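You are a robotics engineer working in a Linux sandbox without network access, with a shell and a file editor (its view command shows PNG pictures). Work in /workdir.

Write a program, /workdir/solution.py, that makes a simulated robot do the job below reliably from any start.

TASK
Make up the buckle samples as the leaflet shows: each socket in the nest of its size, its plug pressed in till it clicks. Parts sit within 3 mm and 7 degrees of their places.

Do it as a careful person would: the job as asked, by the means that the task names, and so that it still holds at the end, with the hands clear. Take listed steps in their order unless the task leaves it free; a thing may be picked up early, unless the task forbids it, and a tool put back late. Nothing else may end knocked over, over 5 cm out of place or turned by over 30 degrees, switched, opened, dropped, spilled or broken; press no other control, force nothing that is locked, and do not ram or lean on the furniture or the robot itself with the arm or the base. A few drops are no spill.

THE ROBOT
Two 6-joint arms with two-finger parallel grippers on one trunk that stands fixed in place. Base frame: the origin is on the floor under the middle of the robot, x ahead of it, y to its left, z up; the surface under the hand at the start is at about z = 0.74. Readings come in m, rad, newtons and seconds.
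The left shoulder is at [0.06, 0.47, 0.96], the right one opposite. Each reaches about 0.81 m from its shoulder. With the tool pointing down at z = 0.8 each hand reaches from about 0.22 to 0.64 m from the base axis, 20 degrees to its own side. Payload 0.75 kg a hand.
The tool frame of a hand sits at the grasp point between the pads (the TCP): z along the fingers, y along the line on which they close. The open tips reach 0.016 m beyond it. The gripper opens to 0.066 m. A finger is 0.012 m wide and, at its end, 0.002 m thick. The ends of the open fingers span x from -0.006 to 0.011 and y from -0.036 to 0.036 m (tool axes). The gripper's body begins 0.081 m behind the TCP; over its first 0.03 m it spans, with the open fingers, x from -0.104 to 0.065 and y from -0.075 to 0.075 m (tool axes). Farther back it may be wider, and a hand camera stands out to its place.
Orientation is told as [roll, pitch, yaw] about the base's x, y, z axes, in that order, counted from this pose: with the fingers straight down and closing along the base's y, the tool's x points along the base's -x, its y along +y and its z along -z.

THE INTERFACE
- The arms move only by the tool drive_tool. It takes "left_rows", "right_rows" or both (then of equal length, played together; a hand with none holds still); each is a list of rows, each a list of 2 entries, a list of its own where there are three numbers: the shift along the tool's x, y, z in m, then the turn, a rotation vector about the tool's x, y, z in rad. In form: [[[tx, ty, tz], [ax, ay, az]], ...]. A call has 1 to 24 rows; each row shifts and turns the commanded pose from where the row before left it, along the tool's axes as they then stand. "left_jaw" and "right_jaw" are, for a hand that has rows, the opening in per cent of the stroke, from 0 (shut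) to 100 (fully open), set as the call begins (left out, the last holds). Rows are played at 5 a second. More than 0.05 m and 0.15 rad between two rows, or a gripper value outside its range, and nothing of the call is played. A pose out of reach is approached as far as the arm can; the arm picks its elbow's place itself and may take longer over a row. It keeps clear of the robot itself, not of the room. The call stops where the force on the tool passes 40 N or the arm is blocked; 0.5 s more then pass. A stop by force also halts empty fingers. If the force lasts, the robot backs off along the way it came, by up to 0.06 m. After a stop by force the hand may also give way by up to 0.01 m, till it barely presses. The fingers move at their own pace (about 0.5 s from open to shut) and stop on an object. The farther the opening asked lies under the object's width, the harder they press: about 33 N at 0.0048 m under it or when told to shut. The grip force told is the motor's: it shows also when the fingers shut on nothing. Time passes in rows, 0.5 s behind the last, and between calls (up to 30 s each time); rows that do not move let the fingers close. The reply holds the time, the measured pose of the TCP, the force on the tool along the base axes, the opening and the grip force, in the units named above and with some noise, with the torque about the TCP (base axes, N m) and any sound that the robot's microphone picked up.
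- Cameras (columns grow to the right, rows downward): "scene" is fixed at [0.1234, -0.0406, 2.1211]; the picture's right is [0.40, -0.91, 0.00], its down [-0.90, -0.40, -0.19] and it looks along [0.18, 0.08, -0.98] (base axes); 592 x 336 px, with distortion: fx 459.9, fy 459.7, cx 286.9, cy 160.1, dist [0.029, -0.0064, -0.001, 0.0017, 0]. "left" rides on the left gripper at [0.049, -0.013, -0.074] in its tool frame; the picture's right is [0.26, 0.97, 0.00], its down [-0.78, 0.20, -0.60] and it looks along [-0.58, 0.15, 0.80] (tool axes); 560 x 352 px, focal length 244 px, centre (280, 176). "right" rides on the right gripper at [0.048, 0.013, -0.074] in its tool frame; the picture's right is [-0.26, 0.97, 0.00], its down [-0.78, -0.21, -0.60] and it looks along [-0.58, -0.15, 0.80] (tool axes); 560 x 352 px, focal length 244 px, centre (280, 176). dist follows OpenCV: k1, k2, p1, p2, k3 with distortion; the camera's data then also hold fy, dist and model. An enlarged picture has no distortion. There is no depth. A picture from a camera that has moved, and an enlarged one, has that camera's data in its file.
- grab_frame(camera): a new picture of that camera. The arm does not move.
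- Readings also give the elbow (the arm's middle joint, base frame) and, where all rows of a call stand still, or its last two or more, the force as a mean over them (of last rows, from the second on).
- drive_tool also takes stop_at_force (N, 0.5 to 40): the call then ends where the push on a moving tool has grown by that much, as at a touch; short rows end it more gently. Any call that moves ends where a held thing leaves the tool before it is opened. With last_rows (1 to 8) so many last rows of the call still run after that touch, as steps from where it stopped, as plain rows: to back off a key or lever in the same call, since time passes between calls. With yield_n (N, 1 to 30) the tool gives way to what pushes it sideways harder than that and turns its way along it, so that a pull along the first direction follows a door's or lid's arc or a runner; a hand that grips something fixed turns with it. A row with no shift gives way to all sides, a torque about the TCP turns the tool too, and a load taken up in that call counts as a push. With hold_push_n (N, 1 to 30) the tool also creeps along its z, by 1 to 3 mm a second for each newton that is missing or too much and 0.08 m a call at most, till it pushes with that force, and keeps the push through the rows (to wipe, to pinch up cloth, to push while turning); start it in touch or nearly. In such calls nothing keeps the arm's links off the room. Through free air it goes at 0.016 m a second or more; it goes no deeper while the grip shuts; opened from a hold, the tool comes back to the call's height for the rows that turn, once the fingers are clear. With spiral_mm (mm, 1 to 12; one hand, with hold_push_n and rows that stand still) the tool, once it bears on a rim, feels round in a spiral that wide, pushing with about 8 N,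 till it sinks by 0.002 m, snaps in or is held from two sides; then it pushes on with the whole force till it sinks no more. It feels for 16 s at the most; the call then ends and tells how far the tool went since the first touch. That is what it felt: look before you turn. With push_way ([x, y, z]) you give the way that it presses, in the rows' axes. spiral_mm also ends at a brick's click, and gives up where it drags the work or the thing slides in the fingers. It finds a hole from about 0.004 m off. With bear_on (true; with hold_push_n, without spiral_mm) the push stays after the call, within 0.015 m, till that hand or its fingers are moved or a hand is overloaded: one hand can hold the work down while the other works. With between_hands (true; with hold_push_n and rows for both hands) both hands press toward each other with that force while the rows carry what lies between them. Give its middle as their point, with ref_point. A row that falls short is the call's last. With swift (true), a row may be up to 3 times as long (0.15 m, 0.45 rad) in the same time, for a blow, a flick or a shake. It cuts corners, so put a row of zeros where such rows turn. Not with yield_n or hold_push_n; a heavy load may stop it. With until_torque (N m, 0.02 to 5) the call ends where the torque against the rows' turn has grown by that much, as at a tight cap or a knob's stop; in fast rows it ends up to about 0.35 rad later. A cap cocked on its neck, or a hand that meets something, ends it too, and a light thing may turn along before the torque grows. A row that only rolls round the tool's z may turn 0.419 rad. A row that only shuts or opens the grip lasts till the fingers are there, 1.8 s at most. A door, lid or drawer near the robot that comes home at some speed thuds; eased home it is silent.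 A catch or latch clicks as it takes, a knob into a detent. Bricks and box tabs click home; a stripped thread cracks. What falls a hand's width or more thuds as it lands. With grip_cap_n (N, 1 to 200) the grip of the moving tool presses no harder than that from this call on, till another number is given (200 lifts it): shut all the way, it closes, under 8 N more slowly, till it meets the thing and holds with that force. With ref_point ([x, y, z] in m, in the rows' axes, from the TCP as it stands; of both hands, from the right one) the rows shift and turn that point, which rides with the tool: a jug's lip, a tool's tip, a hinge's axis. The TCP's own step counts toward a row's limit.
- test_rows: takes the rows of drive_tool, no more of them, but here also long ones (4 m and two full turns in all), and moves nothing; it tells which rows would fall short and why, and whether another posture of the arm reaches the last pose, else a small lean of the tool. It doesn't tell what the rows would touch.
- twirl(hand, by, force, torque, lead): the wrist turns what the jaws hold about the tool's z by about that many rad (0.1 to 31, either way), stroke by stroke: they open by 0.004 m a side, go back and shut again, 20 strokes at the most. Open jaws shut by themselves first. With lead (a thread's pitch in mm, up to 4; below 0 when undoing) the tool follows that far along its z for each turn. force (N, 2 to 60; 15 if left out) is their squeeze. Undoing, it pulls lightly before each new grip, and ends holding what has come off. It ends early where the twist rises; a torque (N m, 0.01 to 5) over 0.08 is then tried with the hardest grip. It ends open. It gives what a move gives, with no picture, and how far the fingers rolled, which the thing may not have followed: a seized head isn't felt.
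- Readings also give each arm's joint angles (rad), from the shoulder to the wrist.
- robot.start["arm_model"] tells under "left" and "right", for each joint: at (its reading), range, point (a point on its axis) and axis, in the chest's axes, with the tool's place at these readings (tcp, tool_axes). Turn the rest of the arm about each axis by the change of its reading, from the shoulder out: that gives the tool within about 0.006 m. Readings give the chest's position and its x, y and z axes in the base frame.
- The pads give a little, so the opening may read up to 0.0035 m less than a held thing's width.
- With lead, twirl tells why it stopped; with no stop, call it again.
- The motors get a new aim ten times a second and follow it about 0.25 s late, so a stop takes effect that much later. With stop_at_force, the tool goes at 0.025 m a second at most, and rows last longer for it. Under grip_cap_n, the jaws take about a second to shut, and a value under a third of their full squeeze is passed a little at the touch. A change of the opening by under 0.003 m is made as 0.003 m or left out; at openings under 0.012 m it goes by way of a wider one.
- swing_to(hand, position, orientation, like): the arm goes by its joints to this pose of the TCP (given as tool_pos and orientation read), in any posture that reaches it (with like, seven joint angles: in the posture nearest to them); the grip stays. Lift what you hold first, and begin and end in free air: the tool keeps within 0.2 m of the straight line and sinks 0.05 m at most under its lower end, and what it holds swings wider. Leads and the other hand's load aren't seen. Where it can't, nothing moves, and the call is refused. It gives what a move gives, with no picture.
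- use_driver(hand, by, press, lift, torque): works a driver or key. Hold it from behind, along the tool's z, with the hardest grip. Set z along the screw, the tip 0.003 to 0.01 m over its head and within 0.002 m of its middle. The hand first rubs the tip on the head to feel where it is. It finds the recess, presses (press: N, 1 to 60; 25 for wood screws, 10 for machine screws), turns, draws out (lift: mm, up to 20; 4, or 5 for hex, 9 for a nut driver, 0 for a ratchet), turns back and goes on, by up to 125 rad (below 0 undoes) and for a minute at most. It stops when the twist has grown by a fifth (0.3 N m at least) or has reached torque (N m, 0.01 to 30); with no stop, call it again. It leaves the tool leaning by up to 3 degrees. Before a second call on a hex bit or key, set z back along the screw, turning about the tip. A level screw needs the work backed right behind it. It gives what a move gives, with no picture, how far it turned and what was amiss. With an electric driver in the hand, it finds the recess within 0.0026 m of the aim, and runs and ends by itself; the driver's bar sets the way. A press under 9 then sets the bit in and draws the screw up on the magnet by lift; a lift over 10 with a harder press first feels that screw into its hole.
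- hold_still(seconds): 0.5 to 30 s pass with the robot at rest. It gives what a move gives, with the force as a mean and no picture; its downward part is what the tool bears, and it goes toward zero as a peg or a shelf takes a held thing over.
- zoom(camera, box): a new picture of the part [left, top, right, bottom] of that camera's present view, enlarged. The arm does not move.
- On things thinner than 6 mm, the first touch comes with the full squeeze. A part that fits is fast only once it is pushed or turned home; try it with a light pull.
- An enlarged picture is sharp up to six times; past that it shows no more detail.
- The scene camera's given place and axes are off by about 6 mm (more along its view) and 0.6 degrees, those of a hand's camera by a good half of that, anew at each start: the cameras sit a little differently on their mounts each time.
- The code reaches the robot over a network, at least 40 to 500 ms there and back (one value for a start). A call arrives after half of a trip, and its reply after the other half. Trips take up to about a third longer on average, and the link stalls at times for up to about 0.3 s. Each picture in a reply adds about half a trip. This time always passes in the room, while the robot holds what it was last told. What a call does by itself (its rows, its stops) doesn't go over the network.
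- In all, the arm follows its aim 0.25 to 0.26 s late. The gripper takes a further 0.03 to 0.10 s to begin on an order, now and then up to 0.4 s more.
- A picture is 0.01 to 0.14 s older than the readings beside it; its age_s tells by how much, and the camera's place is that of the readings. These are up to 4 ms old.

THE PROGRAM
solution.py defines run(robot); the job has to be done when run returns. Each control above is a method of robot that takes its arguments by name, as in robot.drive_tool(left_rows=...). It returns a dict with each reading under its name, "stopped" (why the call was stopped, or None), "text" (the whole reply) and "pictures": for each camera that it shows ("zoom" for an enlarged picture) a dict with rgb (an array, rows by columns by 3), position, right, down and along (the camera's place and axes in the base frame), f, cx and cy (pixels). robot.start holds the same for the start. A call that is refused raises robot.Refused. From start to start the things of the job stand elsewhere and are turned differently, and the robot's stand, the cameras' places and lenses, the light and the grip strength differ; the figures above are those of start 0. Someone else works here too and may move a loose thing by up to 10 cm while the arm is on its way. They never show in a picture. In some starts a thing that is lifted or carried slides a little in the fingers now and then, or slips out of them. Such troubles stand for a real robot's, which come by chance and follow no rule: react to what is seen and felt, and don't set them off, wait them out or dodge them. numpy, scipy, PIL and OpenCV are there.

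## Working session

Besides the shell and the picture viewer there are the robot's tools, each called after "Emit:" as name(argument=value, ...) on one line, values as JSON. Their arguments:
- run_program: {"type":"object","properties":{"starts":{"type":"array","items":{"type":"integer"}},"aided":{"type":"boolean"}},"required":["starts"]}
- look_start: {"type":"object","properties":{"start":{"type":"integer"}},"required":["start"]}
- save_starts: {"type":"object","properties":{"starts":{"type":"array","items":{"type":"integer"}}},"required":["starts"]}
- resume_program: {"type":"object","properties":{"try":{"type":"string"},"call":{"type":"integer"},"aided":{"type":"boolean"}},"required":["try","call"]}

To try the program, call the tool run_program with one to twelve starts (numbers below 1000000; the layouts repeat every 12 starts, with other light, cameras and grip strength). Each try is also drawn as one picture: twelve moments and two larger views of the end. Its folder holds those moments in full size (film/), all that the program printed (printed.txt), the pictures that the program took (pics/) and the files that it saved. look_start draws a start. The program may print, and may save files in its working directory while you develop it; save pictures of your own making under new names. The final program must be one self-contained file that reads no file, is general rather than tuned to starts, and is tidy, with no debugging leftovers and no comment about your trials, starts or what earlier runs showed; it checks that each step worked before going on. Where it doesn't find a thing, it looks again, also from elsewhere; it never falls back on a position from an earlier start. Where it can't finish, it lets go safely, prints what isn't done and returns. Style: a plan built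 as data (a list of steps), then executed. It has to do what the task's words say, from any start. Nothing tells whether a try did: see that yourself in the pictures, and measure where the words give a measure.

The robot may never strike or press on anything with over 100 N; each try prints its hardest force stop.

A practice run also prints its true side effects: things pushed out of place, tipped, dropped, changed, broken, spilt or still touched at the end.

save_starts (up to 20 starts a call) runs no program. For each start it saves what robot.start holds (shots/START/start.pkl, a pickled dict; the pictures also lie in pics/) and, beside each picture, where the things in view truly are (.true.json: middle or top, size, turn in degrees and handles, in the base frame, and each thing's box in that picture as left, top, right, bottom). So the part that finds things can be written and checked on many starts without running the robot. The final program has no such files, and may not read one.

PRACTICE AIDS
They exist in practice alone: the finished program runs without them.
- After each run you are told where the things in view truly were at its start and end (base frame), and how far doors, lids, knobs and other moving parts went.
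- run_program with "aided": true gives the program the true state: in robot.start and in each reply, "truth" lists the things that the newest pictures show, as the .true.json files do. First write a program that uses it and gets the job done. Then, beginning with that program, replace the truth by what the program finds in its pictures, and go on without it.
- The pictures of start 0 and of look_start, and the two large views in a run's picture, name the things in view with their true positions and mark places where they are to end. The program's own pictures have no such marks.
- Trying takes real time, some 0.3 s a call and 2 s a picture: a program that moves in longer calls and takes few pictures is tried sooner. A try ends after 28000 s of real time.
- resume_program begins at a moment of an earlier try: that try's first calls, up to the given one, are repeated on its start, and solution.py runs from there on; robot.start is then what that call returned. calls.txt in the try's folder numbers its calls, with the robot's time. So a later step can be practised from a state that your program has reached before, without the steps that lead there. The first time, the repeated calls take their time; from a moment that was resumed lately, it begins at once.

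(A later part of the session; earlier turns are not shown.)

Emit:
run_program(starts=[9])

```text
start 9: the program ran to its end; ended at 108 s after 49 calls; force stops 0; side effects: none; picture: runs/019_start9/film.png
truly, at the start (base frame, m): white buckle socket middle [0.476, 0.266, 0.76], turned 179.0 degrees; red buckle socket middle [0.597, 0.3, 0.761], turned 127.0 degrees; blue buckle socket middle [0.358, 0.261, 0.762], turned 176.0 degrees; green buckle socket middle [0.408, 0.143, 0.764], turned -155.0 degrees; black buckle socket middle [0.593, 0.098, 0.766], turned -87.0 degrees; white buckle plug middle [0.45, -0.174, 0.745], turned -60.0 degrees; red buckle plug middle [0.432, -0.094, 0.746], turned -103.0 degrees; blue buckle plug middle [0.641, -0.369, 0.778], turned -119.0 degrees; green buckle plug middle [0.515, -0.3, 0.777], turned -119.0 degrees; black buckle plug middle [0.599, -0.346, 0.774], turned -119.0 degrees; socket holder middle [0.551, 0.195, 0.748], turned -90.0 degrees; plug holder middle [0.557, -0.323, 0.758], turned -119.0 degrees
truly, at the end (base frame, m): white buckle socket middle [0.476, 0.266, 0.76], turned 179.0 degrees; red buckle socket middle [0.597, 0.3, 0.761], turned 127.0 degrees; blue buckle socket middle [0.364, 0.277, 0.746], turned 165.0 degrees; green buckle socket middle [0.408, 0.143, 0.764], turned -155.0 degrees; black buckle socket middle [0.593, 0.098, 0.766], turned -87.0 degrees; white buckle plug middle [0.45, -0.174, 0.745], turned -60.0 degrees; red buckle plug middle [0.432, -0.094, 0.746], turned -103.0 degrees; blue buckle plug middle [0.641, -0.369, 0.778], turned -119.0 degrees; green buckle plug middle [0.515, -0.3, 0.777], turned -119.0 degrees; black buckle plug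 middle [0.599, -0.346, 0.774], turned -119.0 degrees; socket holder middle [0.551, 0.195, 0.748], turned -90.0 degrees; plug holder middle [0.557, -0.323, 0.758], turned -119.0 degrees
 -1.  -8.  10. -17.  -3.] [-0.67 -3.78  0.38 -0.19  1.85  0.05]
[-3, 0, 12] [8.96, 4.96, 13.82] [-1.3  0.5  0.1] [-38.   8.   1. -44.  -8.  -1.] [ 3.14 -4.92 -2.5   2.3   1.5   0.12]
[0, 3, 12] [1.15, -1.38, 9.73] [-1.3  0.1  0. ] [ 0.  6.  3. -3.  3. -2.] [-0.14 -3.78 -2.2   0.51  0.16 -0.03]
[0, -3, 12] [0.81, 9.98, 16.6] [-1.3  0.1 -0.1] [-38.   1.  -5. -13. -32.  -3.] [ 3.03 -4.03  1.02  1.1   3.06 -0.06]
[0, 0, 20] [1.19, 8.36, 25.64] [-1.3  0.4  0. ] [-27.  16.   5. -30. -28.  -2.] [ 2.43 -7.72 -1.18  1.72  2.93  0.04]
[4, 4, 20] [-9.04, -2.62, 21.01] [-0.9  0.1 -0.2] [ 25.  14.   7.  19. -13.  -7.] [-2.5  -6.49 -1.39 -0.63  1.21 -0.13]
[-4, -4, 20] [11.4, 15.65, 25.71] [-2.   0.6  0. ] [-84.  20.   5. -62. -39.  -5.] [ 6.72 -7.62 -1.31  3.51  4.03 -0.  ]
[0, 0, 12] [2.07, 2.8, 9.18] [-2.  -0.4  0.1] [-21.   7.  -2.   2. -11.  -3.] [ 1.33 -2.93 -0.85  0.66  1.01 -0.1 ]
touch [0.358 0.032 0.76 ] [-9.9, 15.8, 26.2]
[0, 0, 6] [0.3, -2.13, 6.13] [-0.4  0.2  0.2] [ 6. -6. -2. 17. -1. -2.] [-0.48 -3.5  -2.22 -0.77 -0.1  -0.06]
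[0, 0, 12] [1.08, -5.67, 11.55] [-0.9  0.1 -0. ] [15.  9.  8. 28.  2.  2.] [-1.06 -6.92 -4.76 -1.54 -0.57 -0.19]
[3, 0, 12] [-8.94, -1.18, 13.8] [-1.2 -0.  -0.1] [ 51.   8.   7.  23. -13.   6.] [-4.23 -6.23 -1.82 -1.68  1.55 -0.04]
[-3, 0, 12] [2.97, -0.96, 11.36] [-1.3  0.4  0.2] [-15.  11.  13.   7.  14.  -3.] [ 1.1  -6.79 -4.33 -0.62 -0.93  0.08]
[0, 3, 12] [-4.32, -6.75, 12.65] [-1.1  1.3 -0.3] [41. 11. 17. 31.  3. -2.] [-3.77 -7.25 -4.34 -2.   -0.01 -0.03]
[0, -3, 12] [-2.98, 6.84, 13.69] [-0.4  1.6 -0.1] [ -9.   6.   6. -10. -12.   1.] [ 0.63 -5.73 -1.04 -0.01  1.15  0.11]
[0, 0, 20] [-3.79, -2.47, 23.31] [-1.3  1.4 -0.3] [24. 26. 25. 38. -7.  4.] [ -2.19 -11.97  -5.87  -2.15   0.47  -0.22]
[4, 4, 20] [-8.14, -14.66, 21.32] [-1.3  1.8 -0.7] [104.  30.  26.  61. -12.   3.] [ -7.83 -12.23  -7.69  -3.81   0.04  -0.13]
[-4, -4, 20] [10.14, 2.12, 18.24] [-0.3  2.7 -0.3] [-52.  27.  17. -12.  10.   1.] [  4.87 -10.57  -6.79  -0.01  -1.62   0.2 ]
[0, 0, 12] [-1.61, -1.05, 13.08] [-0.2  2.4 -0.2] [14. 10.  8. 11. -3. -2.] [-1.07 -6.8  -3.39 -0.98  0.22  0.08]
0 -83.92229365531962 -0.00106852913860683 -0.993628814473325
1 -260.58338843320496 -0.015105507024211188 -0.9578496441796294
2 -230.13285781112535 -0.0063169475801364006 -0.8190687975055233
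3 -58.1023896758648 0.0016819893092456463 -0.9796603060217715
4 -105.92400460074307 -0.0005964227463081406 -0.9315171824096787
5 -0.9326060970061241 -0.006125188109220501 -0.025706966675778774
```

```bash
cd /workdir; head -24 runs/019_start9/printed.txt
```

```text
touch [0.358 0.003 0.758] [-10.0, 16.9, 20.8]
[0, 0, 6] [4.73, -6.88, 7.74] [0.1 0.6 0.1] [-10.  -3.  -2. -25.  -2.   4.] [ 0.12 -5.75 -4.55  1.61 -1.09  0.08]
[0, 0, 12] [3.22, 2.84, 15.64] [0.8 1.1 0.2] [-25.  17.   9. -36.  -1.   1.] [ 2.32 -8.28 -3.72  2.1   0.88 -0.  ]
[3, 0, 12] [-0.77, -5.74, 14.83] [0.8 0.8 0.1] [12. 15.  4. -6.  0. -1.] [-1.95 -8.93 -5.39  1.11 -0.54 -0.03]
[-3, 0, 12] [9.59, 2.94, 17.8] [0.8 1.4 0.3] [-63.  19.  15. -61.  -2.  -0.] [ 5.26 -9.88 -5.01  3.44  0.82  0.08]
[0, 3, 12] [3.67, -3.83, 13.63] [0.8 1.1 0.2] [ -7.  17.  22. -23.  10.  -3.] [ 0.5  -8.7  -5.48  1.79 -0.77 -0.09]
[0, -3, 12] [1.85, 11.32, 16.58] [0.7 1.  0.3] [-49.  12.  13. -22. -24.  -7.] [ 4.29 -7.15 -1.31  1.79  2.53 -0.1 ]
[0, 0, 20] [6.86, 1.1, 24.98] [1.  1.7 0.2] [-42.  39.  25. -57.  -5.  -5.] [  3.4  -13.92  -7.14   3.46   0.56   0.13]
[4, 4, 20] [2.3, -17.35, 21.32] [1.1 1.2 0. ] [ 34.  39.  26. -13.  18.  -1.] [ -4.01 -15.06 -11.19   1.71  -3.04  -0.12]
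[-4, -4, 20] [15.37, 10.19, 29.0] [0.8 2.2 0.2] [-120.   44.   14.  -95.  -16.   -1.] [ 10.   -15.06  -6.57   5.48   2.14   0.22]
[0, 0, 12] [3.01, 4.69, 14.63] [0.6 1.1 0.3] [-28.  16.  14. -23.  -4.  -3.] [ 2.82 -7.48 -2.99  1.72  1.07 -0.1 ]
touch [0.338 0.257 0.76 ] [-12.8, 6.7, 32.0]
[0, 0, 6] [0.75, 2.39, 5.32] [-0.4  0.2  0.1] [-9. -9. -6. -7. -9. -2.] [ 0.81 -1.51 -0.1   0.49  0.84 -0.01]
[0, 0, 12] [2.08, 3.94, 13.33] [-0.4  0.6 -0.1] [-16.   1.  -2. -23. -16.   0.] [ 1.47 -4.03 -0.89  1.16  1.67  0.09]
[3, 0, 12] [-5.76, 1.57, 14.99] [-0.1  0.1 -0.2] [  3.  -1.  -8.  10. -17.  -3.] [-0.67 -3.78  0.38 -0.19  1.85  0.05]
[-3, 0, 12] [8.96, 4.96, 13.82] [-1.3  0.5  0.1] [-38.   8.   1. -44.  -8.  -1.] [ 3.14 -4.92 -2.5   2.3   1.5   0.12]
[0, 3, 12] [1.15, -1.38, 9.73] [-1.3  0.1  0. ] [ 0.  6.  3. -3.  3. -2.] [-0.14 -3.78 -2.2   0.51  0.16 -0.03]
[0, -3, 12] [0.81, 9.98, 16.6] [-1.3  0.1 -0.1] [-38.   1.  -5. -13. -32.  -3.] [ 3.03 -4.03  1.02  1.1   3.06 -0.06]
[0, 0, 20] [1.19, 8.36, 25.64] [-1.3  0.4  0. ] [-27.  16.   5. -30. -28.  -2.] [ 2.43 -7.72 -1.18  1.72  2.93  0.04]
[4, 4, 20] [-9.04, -2.62, 21.01] [-0.9  0.1 -0.2] [ 25.  14.   7.  19. -13.  -7.] [-2.5  -6.49 -1.39 -0.63  1.21 -0.13]
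[-4, -4, 20] [11.4, 15.65, 25.71] [-2.   0.6  0. ] [-84.  20.   5. -62. -39.  -5.] [ 6.72 -7.62 -1.31  3.51  4.03 -0.  ]
[0, 0, 12] [2.07, 2.8, 9.18] [-2.  -0.4  0.1] [-21.   7.  -2.   2. -11.  -3.] [ 1.33 -2.93 -0.85  0.66  1.01 -0.1 ]
touch [0.358 0.032 0.76 ] [-9.9, 15.8, 26.2]
[0, 0, 6] [0.3, -2.13, 6.13] [-0.4  0.2  0.2] [ 6. -6. -2. 17. -1. -2.] [-0.48 -3.5  -2.22 -0.77 -0.1  -0.06]
```

```bash
cd /workdir && ls && wc -l src/*.py x.py x2.py dev.py e9.py e10.py && cat build.sh
```

```text
__pycache__
build.sh
dev.py
e1.py
e10.py
e2.py
e3.py
e4.py
e5.py
e6.py
e7.py
e8.py
e9.py
g.py
kin.py
m1.py
m2.py
m3.py
m4.py
m5.py
m6.py
m7.py
m8.py
m9.py
my
ortho.py
p1.py
p2.py
p3.py
pics
plot.py
pm.py
runs
sh.py
sheet.py
shots
solution.py
src
start0
x.py
x2.py
   87 src/a_geom.py
  176 src/b_shapes.py
  182 src/c_fit.py
  157 src/d_arm.py
   87 src/e_world.py
  217 src/f_plan.py
   80 src/g_travel.py
   87 x.py
   33 x2.py
   21 dev.py
   41 e9.py
   19 e10.py
 1187 total
#!/bin/bash
# usage: build.sh exp.py  -> solution.py that imports dev modules
( echo "import sys; sys.path.insert(0,'/workdir')"; cat $1 ) > solution.py
```

```bash
cd /workdir && cat src/a_geom.py src/b_shapes.py src/c_fit.py
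```

```text
"""Make up five side-release buckle samples on their fixture, in the leaflet's order."""
from collections import namedtuple
from functools import lru_cache
from itertools import product

import cv2
import numpy as np
from scipy.spatial import ConvexHull
from scipy.spatial.transform import Rotation

MM = 1e-3
DEG = np.pi / 180
TABLE_Z = 0.74
UP = np.array([0.0, 0.0, 1.0])
HANDS = ("left", "right")


# ------------------------------------------------------------------ poses

def rot(axis, angle):
    """Rotation about the x, y or z axis (0, 1, 2); angle may be an array."""
    c, s = np.cos(angle), np.sin(angle)
    i, j = (axis + 1) % 3, (axis + 2) % 3
    R = np.zeros(np.shape(angle) + (3, 3))
    R[..., axis, axis] = 1
    R[..., i, i] = R[..., j, j] = c
    R[..., j, i], R[..., i, j] = s, -s
    return R


def pose(R=None, p=(0, 0, 0)):
    T = np.eye(4)
    T[:3, 3] = p
    if R is not None:
        T[:3, :3] = R
    return T


def inv(T):
    return np.linalg.inv(T)


def apply(T, points):
    return np.asarray(points) @ T[:3, :3].T + T[:3, 3]


def shifted(T, offset):
    """The pose (or stack of poses) moved along the outer frame's axes."""
    T = np.array(T)
    T[..., :3, 3] += offset
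    return T


def step_pose(step):
    """Pose from a shift and a rotation vector."""
    return pose(Rotation.from_rotvec(step[3:]).as_matrix(), step[:3])


def pose_step(T):
    return np.r_[T[:3, 3], Rotation.from_matrix(T[:3, :3]).as_rotvec()]


def gap(A, B):
    """Distance and angle between two poses."""
    step = pose_step(inv(A) @ B)
    return np.linalg.norm(step[:3]), np.linalg.norm(step[3:])


def blend(A, B, share):
    return A @ step_pose(share * pose_step(inv(A) @ B))


def adjoint(T):
    """Turns a small step in T's own axes into the same step of the outer frame."""
    A = np.zeros((6, 6))
    A[:3, :3] = A[3:, 3:] = T[:3, :3]
    A[:3, 3:] = np.cross(T[:3, 3], T[:3, :3].T).T
    return A


def spread(shift_mm, turn_deg):
    """Covariance of a pose step from its standard deviations."""
    return np.diag(np.r_[np.ones(3) * shift_mm * MM, np.ones(3) * turn_deg * DEG] ** 2)


def unit(v):
    return v / np.linalg.norm(v, axis=-1, keepdims=True)


# ------------------------------------------------------------------ shapes (drawn in mm)

def hull_planes(points):
    """Outward planes [nx, ny, nz, d] of the convex hull of points given in mm."""
    return np.unique(ConvexHull(np.asarray(points) * MM).equations.round(7), axis=0)


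def box_corners(xs, ys, zs):
    return np.array(list(product(xs, ys, zs)), float)


def rectangle(x0, x1, y0, y1):
    return [(x0, y0), (x1, y0), (x1, y1), (x0, y1)]


def arc(cx, cy, rx, ry, a0, a1, n):
    return [(cx + rx * np.cos(a), cy + ry * np.sin(a)) for a in np.linspace(a0, a1, n) * DEG]


def mirrored(half):
    """Closed outline from its right half, given from bottom to top."""
    return list(half) + [(-x, y) for x, y in half[::-1]]


class Shape:
    """Points on a thing's edges, for fitting it to pictures, and convex solids that hide them."""

    def __init__(self, size, spacing):
        self.size = np.array(size) * MM
        self.spacing = spacing
        self.solids = []
        self.rows = []

    def edge(self, a, b, n1, n2, sharp=True):
        """A straight edge between two faces; a smooth one shows only as a silhouette."""
        a, b = np.array(a, float), np.array(b, float)
        count = max(1, round(np.linalg.norm(b - a) / self.spacing))
        for share in (np.arange(count) + 0.5) / count:
            self.rows.append(np.r_[(a + share * (b - a)) * MM, unit(b - a), n1, n2, sharp])

    def marking(self, outline, axis, level, side):
        """An outline on the face that looks along the y or z axis, to the given side."""
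        normal = np.eye(3)[axis] * side
        points = np.insert(np.array(outline, float), axis, level, axis=1)
        for a, b in zip(points, np.roll(points, -1, axis=0)):
            self.edge(a, b, normal, normal)

    def prism(self, outline, axis, levels, bevel=0.0):
        """Edges of an anticlockwise outline drawn out along the y or z axis."""
        flat = np.array(outline, float)
        along = unit(np.roll(flat, -1, axis=0) - flat)
        normals = np.insert(along[:, ::-1] * [1, -1], axis, 0, axis=1)
        way = np.eye(3)[axis]
        for i, normal in enumerate(normals):
            a, b = (np.insert(flat[k % len(flat)], axis, 0) for k in (i, i + 1))
            for side, level in zip((-1, 1), levels):
                lift = way * (level - side * bevel) - normal * bevel
                self.edge(a + lift, b + lift, normal, way * side)
            before = normals[i - 1]
            self.edge(a + way * levels[0], a + way * levels[1], before, normal, before @ normal < 0.5)

    def slab(self, outline, half_thickness):
        """A convex solid from an outline in x and z."""
        self.solids.append(hull_planes(
            [(x, y, z) for x, z in outline for y in (-half_thickness, half_thickness)]))

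    def done(self):
        rows = np.array(self.rows)
        self.points, self.tangents, self.n1, self.n2 = (rows[:, i:i + 3] for i in (0, 3, 6, 9))
        self.sharp = rows[:, 12] > 0
        self.corners = box_corners(*zip(-self.size / 2, self.size / 2))
        return self


WEBBING = {"white": 20, "red": 25, "blue": 32, "green": 38, "black": 50}
FIXTURE_SIZE = (329.0, 65.3, 22.0)
NEST_LINE, NEST_DEPTH, NEST_PLAY = 8.4, 12.0, 0.9
HEAD = 22.4


def width_of(colour):
    return WEBBING[colour] + 10.0


def thickness_of(colour):
    return 9.2 + 0.08 * WEBBING[colour]


def nest_centres():
    """Distance of each nest from the middle of the fixture, along it."""
    ends = np.cumsum([width_of(colour) + 19 for colour in WEBBING]) - FIXTURE_SIZE[0] / 2
    return {colour: end - width_of(colour) / 2 for colour, end in zip(WEBBING, ends)}


def socket_shape(colour):
    """x across, y through the faces, z towards the mouth."""
    web = WEBBING[colour]
    x, y, z = width_of(colour) / 2, thickness_of(colour) / 2, 16 + 0.2 * web
    shape = Shape((2 * x, 2 * y, 2 * z), 1.0)
    notch = arc(x, 4.4, 5.3, z - 13.7, 270, 90, 9)
    half = arc(x - 2.7, 2.7 - z, 2.7, 2.7, -90, 0, 4) + notch + [(x, z)]
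    shape.prism(mirrored(half), 1, (-y, y), 0.22)
    for side in (-1, 1):
        shape.marking(rectangle(-web / 2, web / 2, 4.05 - z, 8.7 - z), 1, side * y, side)
    shape.marking(rectangle(2.2 - x, x - 2.2, 2.2 - y, y - 2.2), 2, z, 1)
    for piece in [half[:5], half[-2:]] + [notch[i:i + 3:2] for i in range(0, 8, 2)]:
        shape.slab(mirrored(piece), y)
    return shape.done()


def plug_shape(colour):
    """x across, y through the faces, z from the prongs to the head."""
    web = WEBBING[colour]
    x, y, z = width_of(colour) / 2, thickness_of(colour) / 2, 19.5 + 0.2 * web
    neck = z - HEAD
    shape = Shape((2 * x, 2 * y, 2 * z), 1.0)
    head = mirrored([(x, neck)] + arc(x - 4.4, z - 4.4, 4.4, 4.4, 0, 90, 5))
    shape.prism(head, 1, (-y, y), 0.22)
    shape.slab(head, y)
    for side, top in product((-1, 1), (4.4, 11.6)):
        shape.marking(rectangle(-web / 2, web / 2, z - top - 3.8, z - top), 1, side * y, side)
    guide = mirrored([(1.2, -z), (2.8, 3.3 - z), (2.8, neck - 0.5)])
    latch = [(x - 5.0, -z), (x - 2.9, 3.3 - z), (x - 0.75, neck - 12.3), (x - 0.75, neck - 10.3),
             (x - 2.95, neck - 10.3), (x - 2.95, neck - 0.5), (x - 5.4, neck - 0.5), (x - 7.8, 3.3 - z)]
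    for outline in (guide, latch, [(-a, b) for a, b in latch[::-1]]):
        shape.prism(outline, 1, (2.8 - y, y - 2.8))
    shape.slab(guide, y - 2.8)
    for side, piece in product((-1, 1), (latch[:4] + latch[7:], latch[4:])):
        shape.slab([(side * a, b) for a, b in piece], y - 2.8)
    return shape.done()


def block_shape(size, pockets):
    """A block with rectangles (middle x, middle y, length, breadth) in its top."""
    x, y, z = np.array(size) / 2
    shape = Shape(size, 1.5)
    shape.prism(rectangle(-x, x, -y, y), 2, (-z, z))
    shape.slab(rectangle(-x, x, -z, z), y)
    for u, v, length, breadth in pockets:
        shape.marking(rectangle(u - length / 2, u + length / 2, v - breadth / 2, v + breadth / 2), 2, z, 1)
    return shape.done()


def fixture_shape():
    """x from the smallest nest to the largest, y from the labels to the nests."""
    nests = [(u, NEST_LINE, width_of(colour) + NEST_PLAY, thickness_of(colour) + NEST_PLAY)
             for colour, u in nest_centres().items()]
    labels = [(u, NEST_LINE - 28.8, 35.9, 14.0) for u in nest_centres().values()]
    return block_shape(FIXTURE_SIZE, nests + labels)


def finger_corner(side, near, outer, back, opening):
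    """A point on a finger's edge, so far back from its tip, in the tool's axes."""
    x = 7.8 + 0.205 * back if near else -2.0 - 0.362 * back
    y = opening / 2 + (2.2 + 0.425 * back if outer else 0.1 * back)
    return np.array([x, side * y, 16.0 - back])


def fingers_shape(opening):
    shape = Shape((1, 1, 1), 1.5)
    for side in (-1, 1):
        across = [unit(np.array([-1, 0, 0.362])), unit(np.array([1, 0, 0.205]))]
        faces = [unit(np.array([0, -side, -0.1])), unit(np.array([0, side, 0.425]))]
        for near, outer in product((0, 1), (0, 1)):
            ends = [finger_corner(side, near, outer, back, opening) for back in (0, 36)]
            shape.edge(*ends, across[near], faces[outer], False)
        for outer in (0, 1):
            ends = [finger_corner(side, near, outer, 0, opening) for near in (0, 1)]
            shape.edge(*ends, faces[outer], UP, False)
        shape.solids.append(hull_planes([finger_corner(side, *corner, opening)
                                         for corner in product((0, 1), (0, 1), (0, 54))]))
        shape.solids.append(hull_planes([(x, side * (opening / 2 + y), z) for y in (5.5, 27.5) for x, z in
                                         ((19, -36), (26, -43), (29, -50), (25, -58), (-27, -58), (-21, -36))]))
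    return shape.done()


# ------------------------------------------------------------------ fitting shapes to pictures

Fit = namedtuple("Fit", "pose cov score count")


def camera_pose(picture):
    U, _, V = np.linalg.svd(np.array([picture[k] for k in ("right", "down", "along")]).T)
    return pose(U @ V, picture["position"])


class View:
    """A picture without distortion, taken from a pose given in any chosen frame."""

    def __init__(self, picture, T):
        self.rgb = picture["rgb"]
        self.f = picture["f"]
        self.centre = np.array([picture["cx"], picture["cy"]]) - 0.5
        self.size = np.array(self.rgb.shape[1::-1])
        self.T = T
        self.smooth = cv2.GaussianBlur(self.rgb.astype(np.float32), (0, 0), 0.8)

    def project(self, points):
        local = (np.asarray(points) - self.T[:3, 3]) @ self.T[:3, :3]
        depth = np.maximum(local[..., 2], 1e-3)
        return self.centre + self.f * local[..., :2] / depth[..., None], depth

    def ray(self, pixels):
        flat = (np.asarray(pixels) - self.centre) / self.f
        return np.insert(flat, 2, 1.0, axis=-1) @ self.T[:3, :3].T

    def contains(self, pixels, border=3):
        return np.all((pixels >= border) & (pixels <= self.size - 1 - border), axis=-1)


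def sample(image, pixels):
    pixels = pixels.astype(np.float32)
    return cv2.remap(image, pixels[..., 0], pixels[..., 1], cv2.INTER_LINEAR,
                     borderMode=cv2.BORDER_REPLICATE)


def hidden(points, eye, solids, grow):
    """Which points have one of the convex solids, grown by so much, between them and the eye."""
    out = np.zeros(len(points), bool)
    for planes in solids:
        height = points @ planes[:, :3].T + planes[:, 3] - grow
        rate = (eye - points) @ planes[:, :3].T
        rate[np.abs(rate) < 1e-12] = 1e-12
        share = -height / rate
        enter = np.where(rate < 0, share, 0).max(axis=1).clip(0)
        leave = np.where(rate > 0, share, 1).min(axis=1).clip(None, 1)
        out |= enter < leave
    return out


def placed(solids, T):
    return [planes @ inv(T) for planes in solids]


def visible_edges(shape, T, view, covers, grow):
    """Indices of the shape's edge points that the view shows."""
    eye = apply(inv(T), view.T[:3, 3])
    sight = unit(eye - shape.points)
    a, b = np.sum(sight * shape.n1, axis=1), np.sum(sight * shape.n2, axis=1)
    facing = (np.maximum(a, b) > 0.06) & (shape.sharp | (np.minimum(a, b) <= 0.06))
    points = apply(T, shape.points)
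    pixels, depth = view.project(points)
    ids = np.flatnonzero(facing & view.contains(pixels) & (depth > 0.02))
    ids = ids[~hidden(shape.points[ids], eye, shape.solids, -0.35 * MM)]
    return ids[~hidden(points[ids], view.T[:3, 3], covers, grow)]


def edge_lines(shape, T, view, ids):
    """Pixels and normals of edge points, and how far a step of the pose moves them along these."""
    local = inv(view.T) @ T
    points = apply(local, shape.points[ids])
    tangents = shape.tangents[ids] @ local[:3, :3].T
    flat = points[:, :2] / points[:, 2:]
    along = unit(tangents[:, :2] - flat * tangents[:, 2:] + 1e-9)
    normals = along[:, ::-1] * [1, -1]
    pull = np.c_[normals, -np.sum(normals * flat, axis=1)] * view.f / points[:, 2:] @ local[:3, :3]
    return view.centre + view.f * flat, normals, np.c_[pull, np.cross(shape.points[ids], pull)]


def find_edges(view, pixels, normals, reach):
    """Offset and strength of the likeliest edge along each normal, about reach pixels away."""
    span = int(np.ceil(2.5 * reach)) + 2
    offsets = np.arange(-span, span + 1.0)
    line = pixels[:, None] + offsets[:, None] * normals[:, None]
    along = (normals[:, ::-1] * [1, -1])[:, None]
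    profile = sum(sample(view.smooth, line + k * along) for k in (-2, -1, 0, 1, 2)) / 5
    slope = np.linalg.norm(profile[:, 2:] - profile[:, :-2], axis=2) / 2
    before, here, after = slope[:, :-2], slope[:, 1:-1], slope[:, 2:]
    contrast = here / (profile[:, 2:-2].mean(axis=2) + 25)
    strength = contrast ** 2 / (contrast ** 2 + 0.035 ** 2) * ((here >= before) & (here > after))
    best = np.argmax(strength * contrast ** 0.25 * np.exp(-0.5 * (offsets[2:-2] / reach) ** 2), axis=1)
    at = np.arange(len(best)), best
    bend = np.minimum(before[at] - 2 * here[at] + after[at], -1e-6)
    return offsets[2:-2][best] + np.clip(0.5 * (before[at] - after[at]) / bend, -0.5, 0.5), strength[at]


def fit_pose(shape, views, start, prior, cov, covers=(), reaches=(6, 4, 3, 2, 1.5, 1.5), grow=MM):
    """Pull the shape's edges onto the pictures' edges; prior and cov hold what is known before."""
    T, known = start, inv(cov)
    information, score, count = known, 0.0, 0
    for reach in reaches:
        lines = []
        for view in views:
            ids = visible_edges(shape, T, view, covers, grow)
            if len(ids):
                pixels, normals, J = edge_lines(shape, T, view, ids)
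                lines.append((J, *find_edges(view, pixels, normals, reach)))
        if not lines:
            return Fit(T, cov, 0.0, 0)
        J, offset, strength = (np.concatenate(column) for column in zip(*lines))
        drift = pose_step(inv(prior) @ T)
        step = np.zeros(6)
        for scale in (1.5, 0.8, 0.5, 0.4):
            weight = strength / (1 + ((offset - J @ step) / (scale * reach)) ** 2) ** 2 / reach ** 2
            information = known + (J.T * weight) @ J
            step = np.linalg.solve(information, (J.T * weight) @ offset - known @ drift)
        T = T @ step_pose(step)
        score, count = np.mean(strength * np.exp(-0.5 * ((offset - J @ step) / 1.2) ** 2)), len(J)
    return Fit(T, inv(information), score, count)


def edge_directions(view, shrink):
    """Edge strength times the cosine and sine of twice its direction, in a smaller picture."""
    small = cv2.resize(view.smooth, None, fx=1 / shrink, fy=1 / shrink, interpolation=cv2.INTER_AREA)
    dx, dy = (cv2.Sobel(small, cv2.CV_32F, 1 - k, k) / 8 for k in (0, 1))
    xx, yy, xy = (np.sum(a * b, axis=2) for a, b in ((dx, dx), (dy, dy), (dx, dy)))
    level = xx + yy + (0.05 * (small.mean(axis=2) + 25)) ** 2
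    return cv2.GaussianBlur(np.dstack([(xx - yy) / level, 2 * xy / level]), (0, 0), 0.8)


def slid_poses(shape, T, view, covers, directions, shrink, radius):
    """The pose slid across the picture to where the shape's edges match best, with their merit."""
    ids = visible_edges(shape, T, view, covers, 0.0)
    if len(ids) < 20:
        return []
    pixels, normals, _ = edge_lines(shape, T, view, ids[::1 + len(ids) // 200])
    wanted = np.c_[normals[:, 0] ** 2 - normals[:, 1] ** 2, 2 * normals[:, 0] * normals[:, 1]]
    cells = np.round((pixels + 0.5) / shrink - 0.5).astype(int)
    padded = np.pad(directions, ((radius + 1,) * 2, (radius + 1,) * 2, (0, 0)))
    merit = sum(padded[v + 1:v + 2 * radius + 2, u + 1:u + 2 * radius + 2] @ way
                for (u, v), way in zip(cells, wanted)) / len(cells)
    peaks = np.argwhere(merit >= cv2.dilate(merit, np.ones((5, 5))))
    depth = np.median(view.project(apply(T, shape.points[ids]))[1])
    out = []
    for peak in sorted(peaks, key=lambda at: -merit[tuple(at)])[:3]:
        slide = view.T[:3, :2] @ (peak[::-1] - radius) * shrink * depth / view.f
        out.append((merit[tuple(peak)], shifted(T, slide)))
    return out


def search_pose(shape, views, prior, cov, covers=(), tries=16, keep=5, merit=None):
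    """Fit a shape whose pose is known only roughly; the first view is the one searched."""
    view, shrink = views[0], 3
    directions = edge_directions(view, shrink)
    ids = visible_edges(shape, prior, view, (), 0.0)
    if not len(ids):
        return Fit(prior, cov, 0.0, 0)
    J = edge_lines(shape, prior, view, ids)[2]
    radius = int(np.clip(3.5 * np.sqrt(np.median(np.sum(J @ cov * J, axis=1))) / shrink, 2, 50))
    steps = np.random.default_rng(0).multivariate_normal(np.zeros(6), cov, tries)
    steps[0] = 0
    found = [item for step in steps
             for item in slid_poses(shape, prior @ step_pose(step), view, covers, directions, shrink, radius)]
    starts = [prior]
    for _, T in sorted(found, key=lambda item: -item[0]):
        if len(starts) <= 2 * keep and (len(starts) <= keep or all(gap(T, U)[0] > 5 * MM for U in starts)):
            starts.append(T)
    fits = [fit_pose(shape, views, T, prior, cov, covers) for T in starts]
    most = max(1, *(fit.count for fit in fits))

    def worth(fit):
        drift = pose_step(inv(prior) @ fit.pose)
        seen = np.sqrt(min(1.0, 1.5 * fit.count / most))
        return fit.score * seen * (merit(fit) if merit else 1) - 0.002 * drift @ np.linalg.solve(cov, drift)

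    return max(fits, key=worth)
```

```bash
cd /workdir && cat src/d_arm.py src/e_world.py
```

```text
# ------------------------------------------------------------------ the arms

UPPER_ARM, FOREARM, WRIST, BEND = 0.30585, 0.3, 0.19976, 0.1959
JOINT_LOW = np.array([-3.0, -1.7, 0.2, -3.0, 0.12, -3.0])
JOINT_HIGH = np.array([3.0, 1.2217, 3.0, 3.0, 2.15, 3.0])
SAG = np.array([0.0, 0.020, 0.011, 0.0, 0.0, 0.0])
SLACK = np.array([0.004, 0.012, 0.007, 0.002, 0.002, 0.002])
TRUST = np.array([0.7, 0.7, 0.7, 0.4, 0.4, 0.4])
TOOL_DOWN = np.diag([-1.0, 1.0, -1.0])
FULL_OPENING = 66 * MM


class Setback(Exception):
    """A step did not work as planned."""


class Arm:
    """One arm: its kinematics, what it was last told and what it last reported."""

    def __init__(self, robot, hand):
        self.robot, self.hand = robot, hand
        self.side = 1.0 if hand == "right" else -1.0
        self.signs = np.array([self.side, 1, 1, self.side, 1, self.side])
        self.shoulder = np.add(robot.start["chest position"], robot.start["arm_model"][hand]["point"][1]).round(3)
        self.offsets = np.zeros(6)
        self.held = None
        self.read(robot.start)
        self.command = self.joints.copy()
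        self.mount = inv(self.forward(self.joints)) @ camera_pose(robot.start["pictures"][hand])
        self.focus = robot.start["pictures"][hand]["f"]

    @property
    def angles(self):
        """The best guess of the true joint angles."""
        return self.joints + self.offsets

    @property
    def tool(self):
        return self.forward(self.angles)

    def links(self, q):
        """Elbow, wrist and the frames behind each joint, for joint angles or a stack of them."""
        q = np.moveaxis(np.asarray(q, float), -1, 0)
        turret = rot(2, q[0])
        forearm = turret @ rot(1, q[1] + q[2])
        rolled = forearm @ rot(2, q[3])
        elbow = self.shoulder + UPPER_ARM * (turret @ rot(1, q[1] + BEND))[..., 2]
        return elbow, elbow + FOREARM * forearm[..., 2], (turret, forearm, rolled, rolled @ rot(1, q[4]) @ rot(2, q[5]))

    def forward(self, q):
        _, wrist, frames = self.links(q)
        T = np.zeros(wrist.shape[:-1] + (4, 4))
        T[..., :3, :3], T[..., :3, 3], T[..., 3, 3] = frames[3], wrist + WRIST * frames[3][..., 2], 1
        return T

    def inverse(self, T):
        """Joint angles for a tool pose or a stack of them; not a number where it is out of reach."""
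        wrist = T[..., :3, 3] - WRIST * T[..., :3, 2] - self.shoulder
        out = np.hypot(wrist[..., 0], wrist[..., 1])
        cosine = (np.sum(wrist ** 2, axis=-1) - UPPER_ARM ** 2 - FOREARM ** 2) / (2 * UPPER_ARM * FOREARM)
        fold = np.arccos(np.where(np.abs(cosine) <= 1, cosine, np.nan))
        pitch = np.arctan2(out, wrist[..., 2]) - np.arctan2(FOREARM * np.sin(fold), UPPER_ARM + FOREARM * np.cos(fold))
        turn = np.arctan2(wrist[..., 1], wrist[..., 0])
        M = np.swapaxes(rot(2, turn) @ rot(1, pitch + fold), -1, -2) @ T[..., :3, :3]
        return np.stack([turn, pitch - BEND, fold + BEND, np.arctan2(M[..., 1, 2], M[..., 0, 2]),
                         np.arccos(np.clip(M[..., 2, 2], -1, 1)), np.arctan2(M[..., 2, 1], -M[..., 2, 0])], axis=-1)

    def jacobian(self, q):
        """Steps of the tool, in its own axes, for steps of the joints."""
        elbow, wrist, (turret, forearm, rolled, tool) = self.links(q)
        axes = np.array([UP, turret[:, 1], turret[:, 1], forearm[:, 2], rolled[:, 1], tool[:, 2]])
        levers = wrist + WRIST * tool[:, 2] - np.array([self.shoulder, self.shoulder, elbow, wrist, wrist, wrist])
        return np.c_[np.cross(axes, levers) @ tool, axes @ tool].T

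    def read(self, reply):
        """Take in a reply; the joint angles are refined with the finer reading of the tool's pose."""
        self.reply = reply
        self.opening = reply[self.hand + "_grip_width"]
        q = np.delete(reply[self.hand + "_joint angles"], 2) * self.signs
        turn = Rotation.from_euler("xyz", reply[self.hand + "_orientation"]).as_matrix()
        miss = pose_step(inv(self.forward(q)) @ pose(turn @ TOOL_DOWN, reply[self.hand + "_tool_pos"]))
        J, weight = self.jacobian(q), np.array([25, 25, 25, 1, 1, 1])
        self.joints = q + np.linalg.solve(np.eye(6) + (J.T * weight) @ J, (J.T * weight) @ miss)

    def allows(self, angles):
        with np.errstate(invalid="ignore"):
            q = angles - self.offsets
            return np.all((q >= JOINT_LOW) & (q <= JOINT_HIGH), axis=-1)

    def play(self, commands, **options):
        """Send joint commands as rows."""
        for first in range(0, len(commands), 24):
            poses = self.forward(np.vstack([self.command, commands[first:first + 24]]))
            steps = [pose_step(inv(A) @ B) for A, B in zip(poses, poses[1:])]
            rows = [[step[:3].tolist(), step[3:].tolist()] for step in steps]
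            self.read(self.robot.drive_tool(**{self.hand + "_rows": rows}, **options))
            self.command = np.array(commands[first:first + 24][-1])
            if self.reply["stopped"]:
                self.command = self.joints.copy()
                raise Setback(f"the {self.hand} arm was stopped: {self.reply['stopped']}")

    def follow(self, path, free=True, **options):
        """Move through joint angles. Each joint is led by its friction; in free air
        the arm's rest shows where its command really lies."""
        path = np.vstack([self.angles, path]) - self.offsets
        commands, way = [], np.zeros(6)
        for before, after in zip(path, path[1:]):
            way = np.where(np.abs(after - before) > 1e-4, np.clip((after - before) / 0.001, -1, 1), way)
            lead = np.where(way != 0, way * SLACK, self.command + SAG - path[0])
            commands.append(np.minimum(after - SAG + lead, JOINT_HIGH + 0.015))
        self.play(commands + commands[-1:], **options)
        if free:
            middle = self.joints - SAG
            sure = (np.abs(self.joints - path[0]) > 0.003) & (np.abs(way) == 1)
            told = np.where(sure, middle + way * SLACK, np.clip(self.command, middle - 1.3 * SLACK, middle + 1.3 * SLACK))
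            self.command = self.command + TRUST * (told - self.command)

    def line(self, goal, step):
        """Joint angles along a straight line to a tool pose."""
        start = self.tool
        distance, angle = gap(start, goal)
        count = int(max(distance / step, angle / 0.06)) + 1
        path = self.inverse(np.array([blend(start, goal, (k + 1) / count) for k in range(count)]))
        if not np.all(np.abs(np.diff(np.vstack([self.angles, path]), axis=0)) < 0.6):
            raise Setback(f"the {self.hand} arm cannot reach so far")
        return path

    def glide(self, goal, step=8 * MM, **options):
        self.follow(self.line(goal, step), **options)

    def home_in(self, goal, point, limits, tries=5):
        """Correct the tool until a point of it lies within limits along the axes of a frame on it."""
        for _ in range(tries):
            miss = pose_step(inv(goal @ point) @ self.tool @ point)
            if np.all(np.abs(miss) <= limits):
                return True
            self.glide(goal)
        return False

    def set_jaws(self, opening, rows=3, **options):
        share = float(np.clip(100 * opening / FULL_OPENING, 0, 100))
        self.play([self.command] * rows, **{self.hand + "_jaw": share}, **options)

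    def swing(self, q):
        """Go to joint angles by an absolute command."""
        T = self.forward(q)
        self.read(self.robot.swing_to(
            hand=self.hand, position=T[:3, 3].tolist(), like=np.insert(q * self.signs, 2, 0).tolist(),
            orientation=Rotation.from_matrix(T[:3, :3] @ TOOL_DOWN).as_euler("xyz").tolist()))
        self.command = np.array(q)

    def look(self, box):
        """An enlarged picture from the hand's camera, placed in the tool's axes."""
        reply = self.robot.zoom(camera=self.hand, box=[int(v) for v in box])
        return View(reply["pictures"]["zoom"], self.mount)


# ------------------------------------------------------------------ things, and what the hands' cameras tell about them

OFFSET_SPREAD = np.array([0.012, 0.012, 0.015, 0.04, 0.02, 0.05])
HAND_PICTURE = np.array([560, 352])


class Thing:
    """Something on the table, with its pose and the covariance of that pose in its own axes."""

    def __init__(self, name, shape):
        self.name, self.shape = name, shape
        self.colour, self.kind = name.split()[0], name.split()[-1]
        self.pose, self.doubt = None, None

    @property
    def centre(self):
        return self.pose[:3, 3]

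    def rest_at(self, T, shift_mm, turn_deg, height=None, tilt_deg=0.1):
        """Take the level pose nearest to T, on the table unless a height is given."""
        axis = np.argmax(np.abs(T[2, :3]))
        upright = T[:3, axis] * np.sign(T[2, axis])
        level = Rotation.from_rotvec(np.cross(upright, UP)).as_matrix() @ T[:3, :3]
        z = TABLE_Z + self.shape.size[axis] / 2 if height is None else height
        self.pose = pose(level, (T[0, 3], T[1, 3], z))
        back = adjoint(pose(level.T))
        self.doubt = back @ spread([shift_mm, shift_mm, 0.3], [tilt_deg, tilt_deg, turn_deg]) @ back.T


class Grip(namedtuple("Grip", "part pose doubt")):
    """A part in a hand, with its pose in the tool's axes."""


class Surveyor:
    """Learns the errors of the arms' joint readings, and the fixture's pose, from what the hands see."""

    def __init__(self, arms, fixture):
        self.arms, self.fixture = list(arms), fixture
        self.cov = np.diag(np.r_[OFFSET_SPREAD, OFFSET_SPREAD, np.zeros(6)] ** 2)
        self.cov[12:, 12:] = fixture.doubt
        self.last = {arm: arm.joints for arm in self.arms}

    def expect(self, arm, thing):
        """Where the thing should be in the tool's axes, how that depends on the unknowns, and its covariance."""
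        first = 6 * self.arms.index(arm)
        moved = min(1.0, np.linalg.norm(arm.joints - self.last[arm]))
        self.last[arm] = arm.joints
        self.cov[first:first + 6, first:first + 6] += np.eye(6) * moved * 0.002 ** 2
        seen = inv(arm.tool) @ thing.pose
        back = adjoint(inv(seen))
        H = np.zeros((6, 18))
        H[:, first:first + 6] = -back @ arm.jacobian(arm.angles)
        own = thing.doubt
        if thing is self.fixture:
            H[:, 12:], own = np.eye(6), 0
        return seen, H, H @ self.cov @ H.T + back @ spread(0.7, 0.25) @ back.T + own

    def learn(self, expected, fit):
        seen, H, S = expected
        gain = self.cov @ H.T @ inv(S)
        step = gain @ pose_step(inv(seen) @ fit.pose)
        self.cov = self.cov - gain @ (S - fit.cov) @ gain.T
        for k, arm in enumerate(self.arms):
            arm.offsets = arm.offsets + step[6 * k:6 * k + 6]
        self.fixture.pose = self.fixture.pose @ step_pose(step[12:])


def picture_box(arm, points, border):
    """The part of the hand camera's picture that holds points given in the tool's axes."""
    local = apply(inv(arm.mount), points)
    depth = np.maximum(local[:, 2:], 0.03)
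    pixels, extra = HAND_PICTURE / 2 + arm.focus * local[:, :2] / depth, arm.focus * border / depth
    low, high = (pixels - extra).min(axis=0), (pixels + extra).max(axis=0)
    half = HAND_PICTURE / 2 * np.clip(np.max((high - low) / HAND_PICTURE), 0.2, 1)
    middle = np.clip((low + high) / 2, half, HAND_PICTURE - half)
    return np.r_[middle - half, middle + half].round()


def calibrate_mount(arm):
    """Find where the camera really sits by fitting the open fingers to its picture."""
    view = arm.look([140, 70, 420, 246])
    fit = search_pose(fingers_shape(arm.opening / MM), [view], np.eye(4), spread(3.5, 0.35))
    if fit.score > 0.7:
        arm.mount = inv(fit.pose) @ arm.mount
    return fit.score
```

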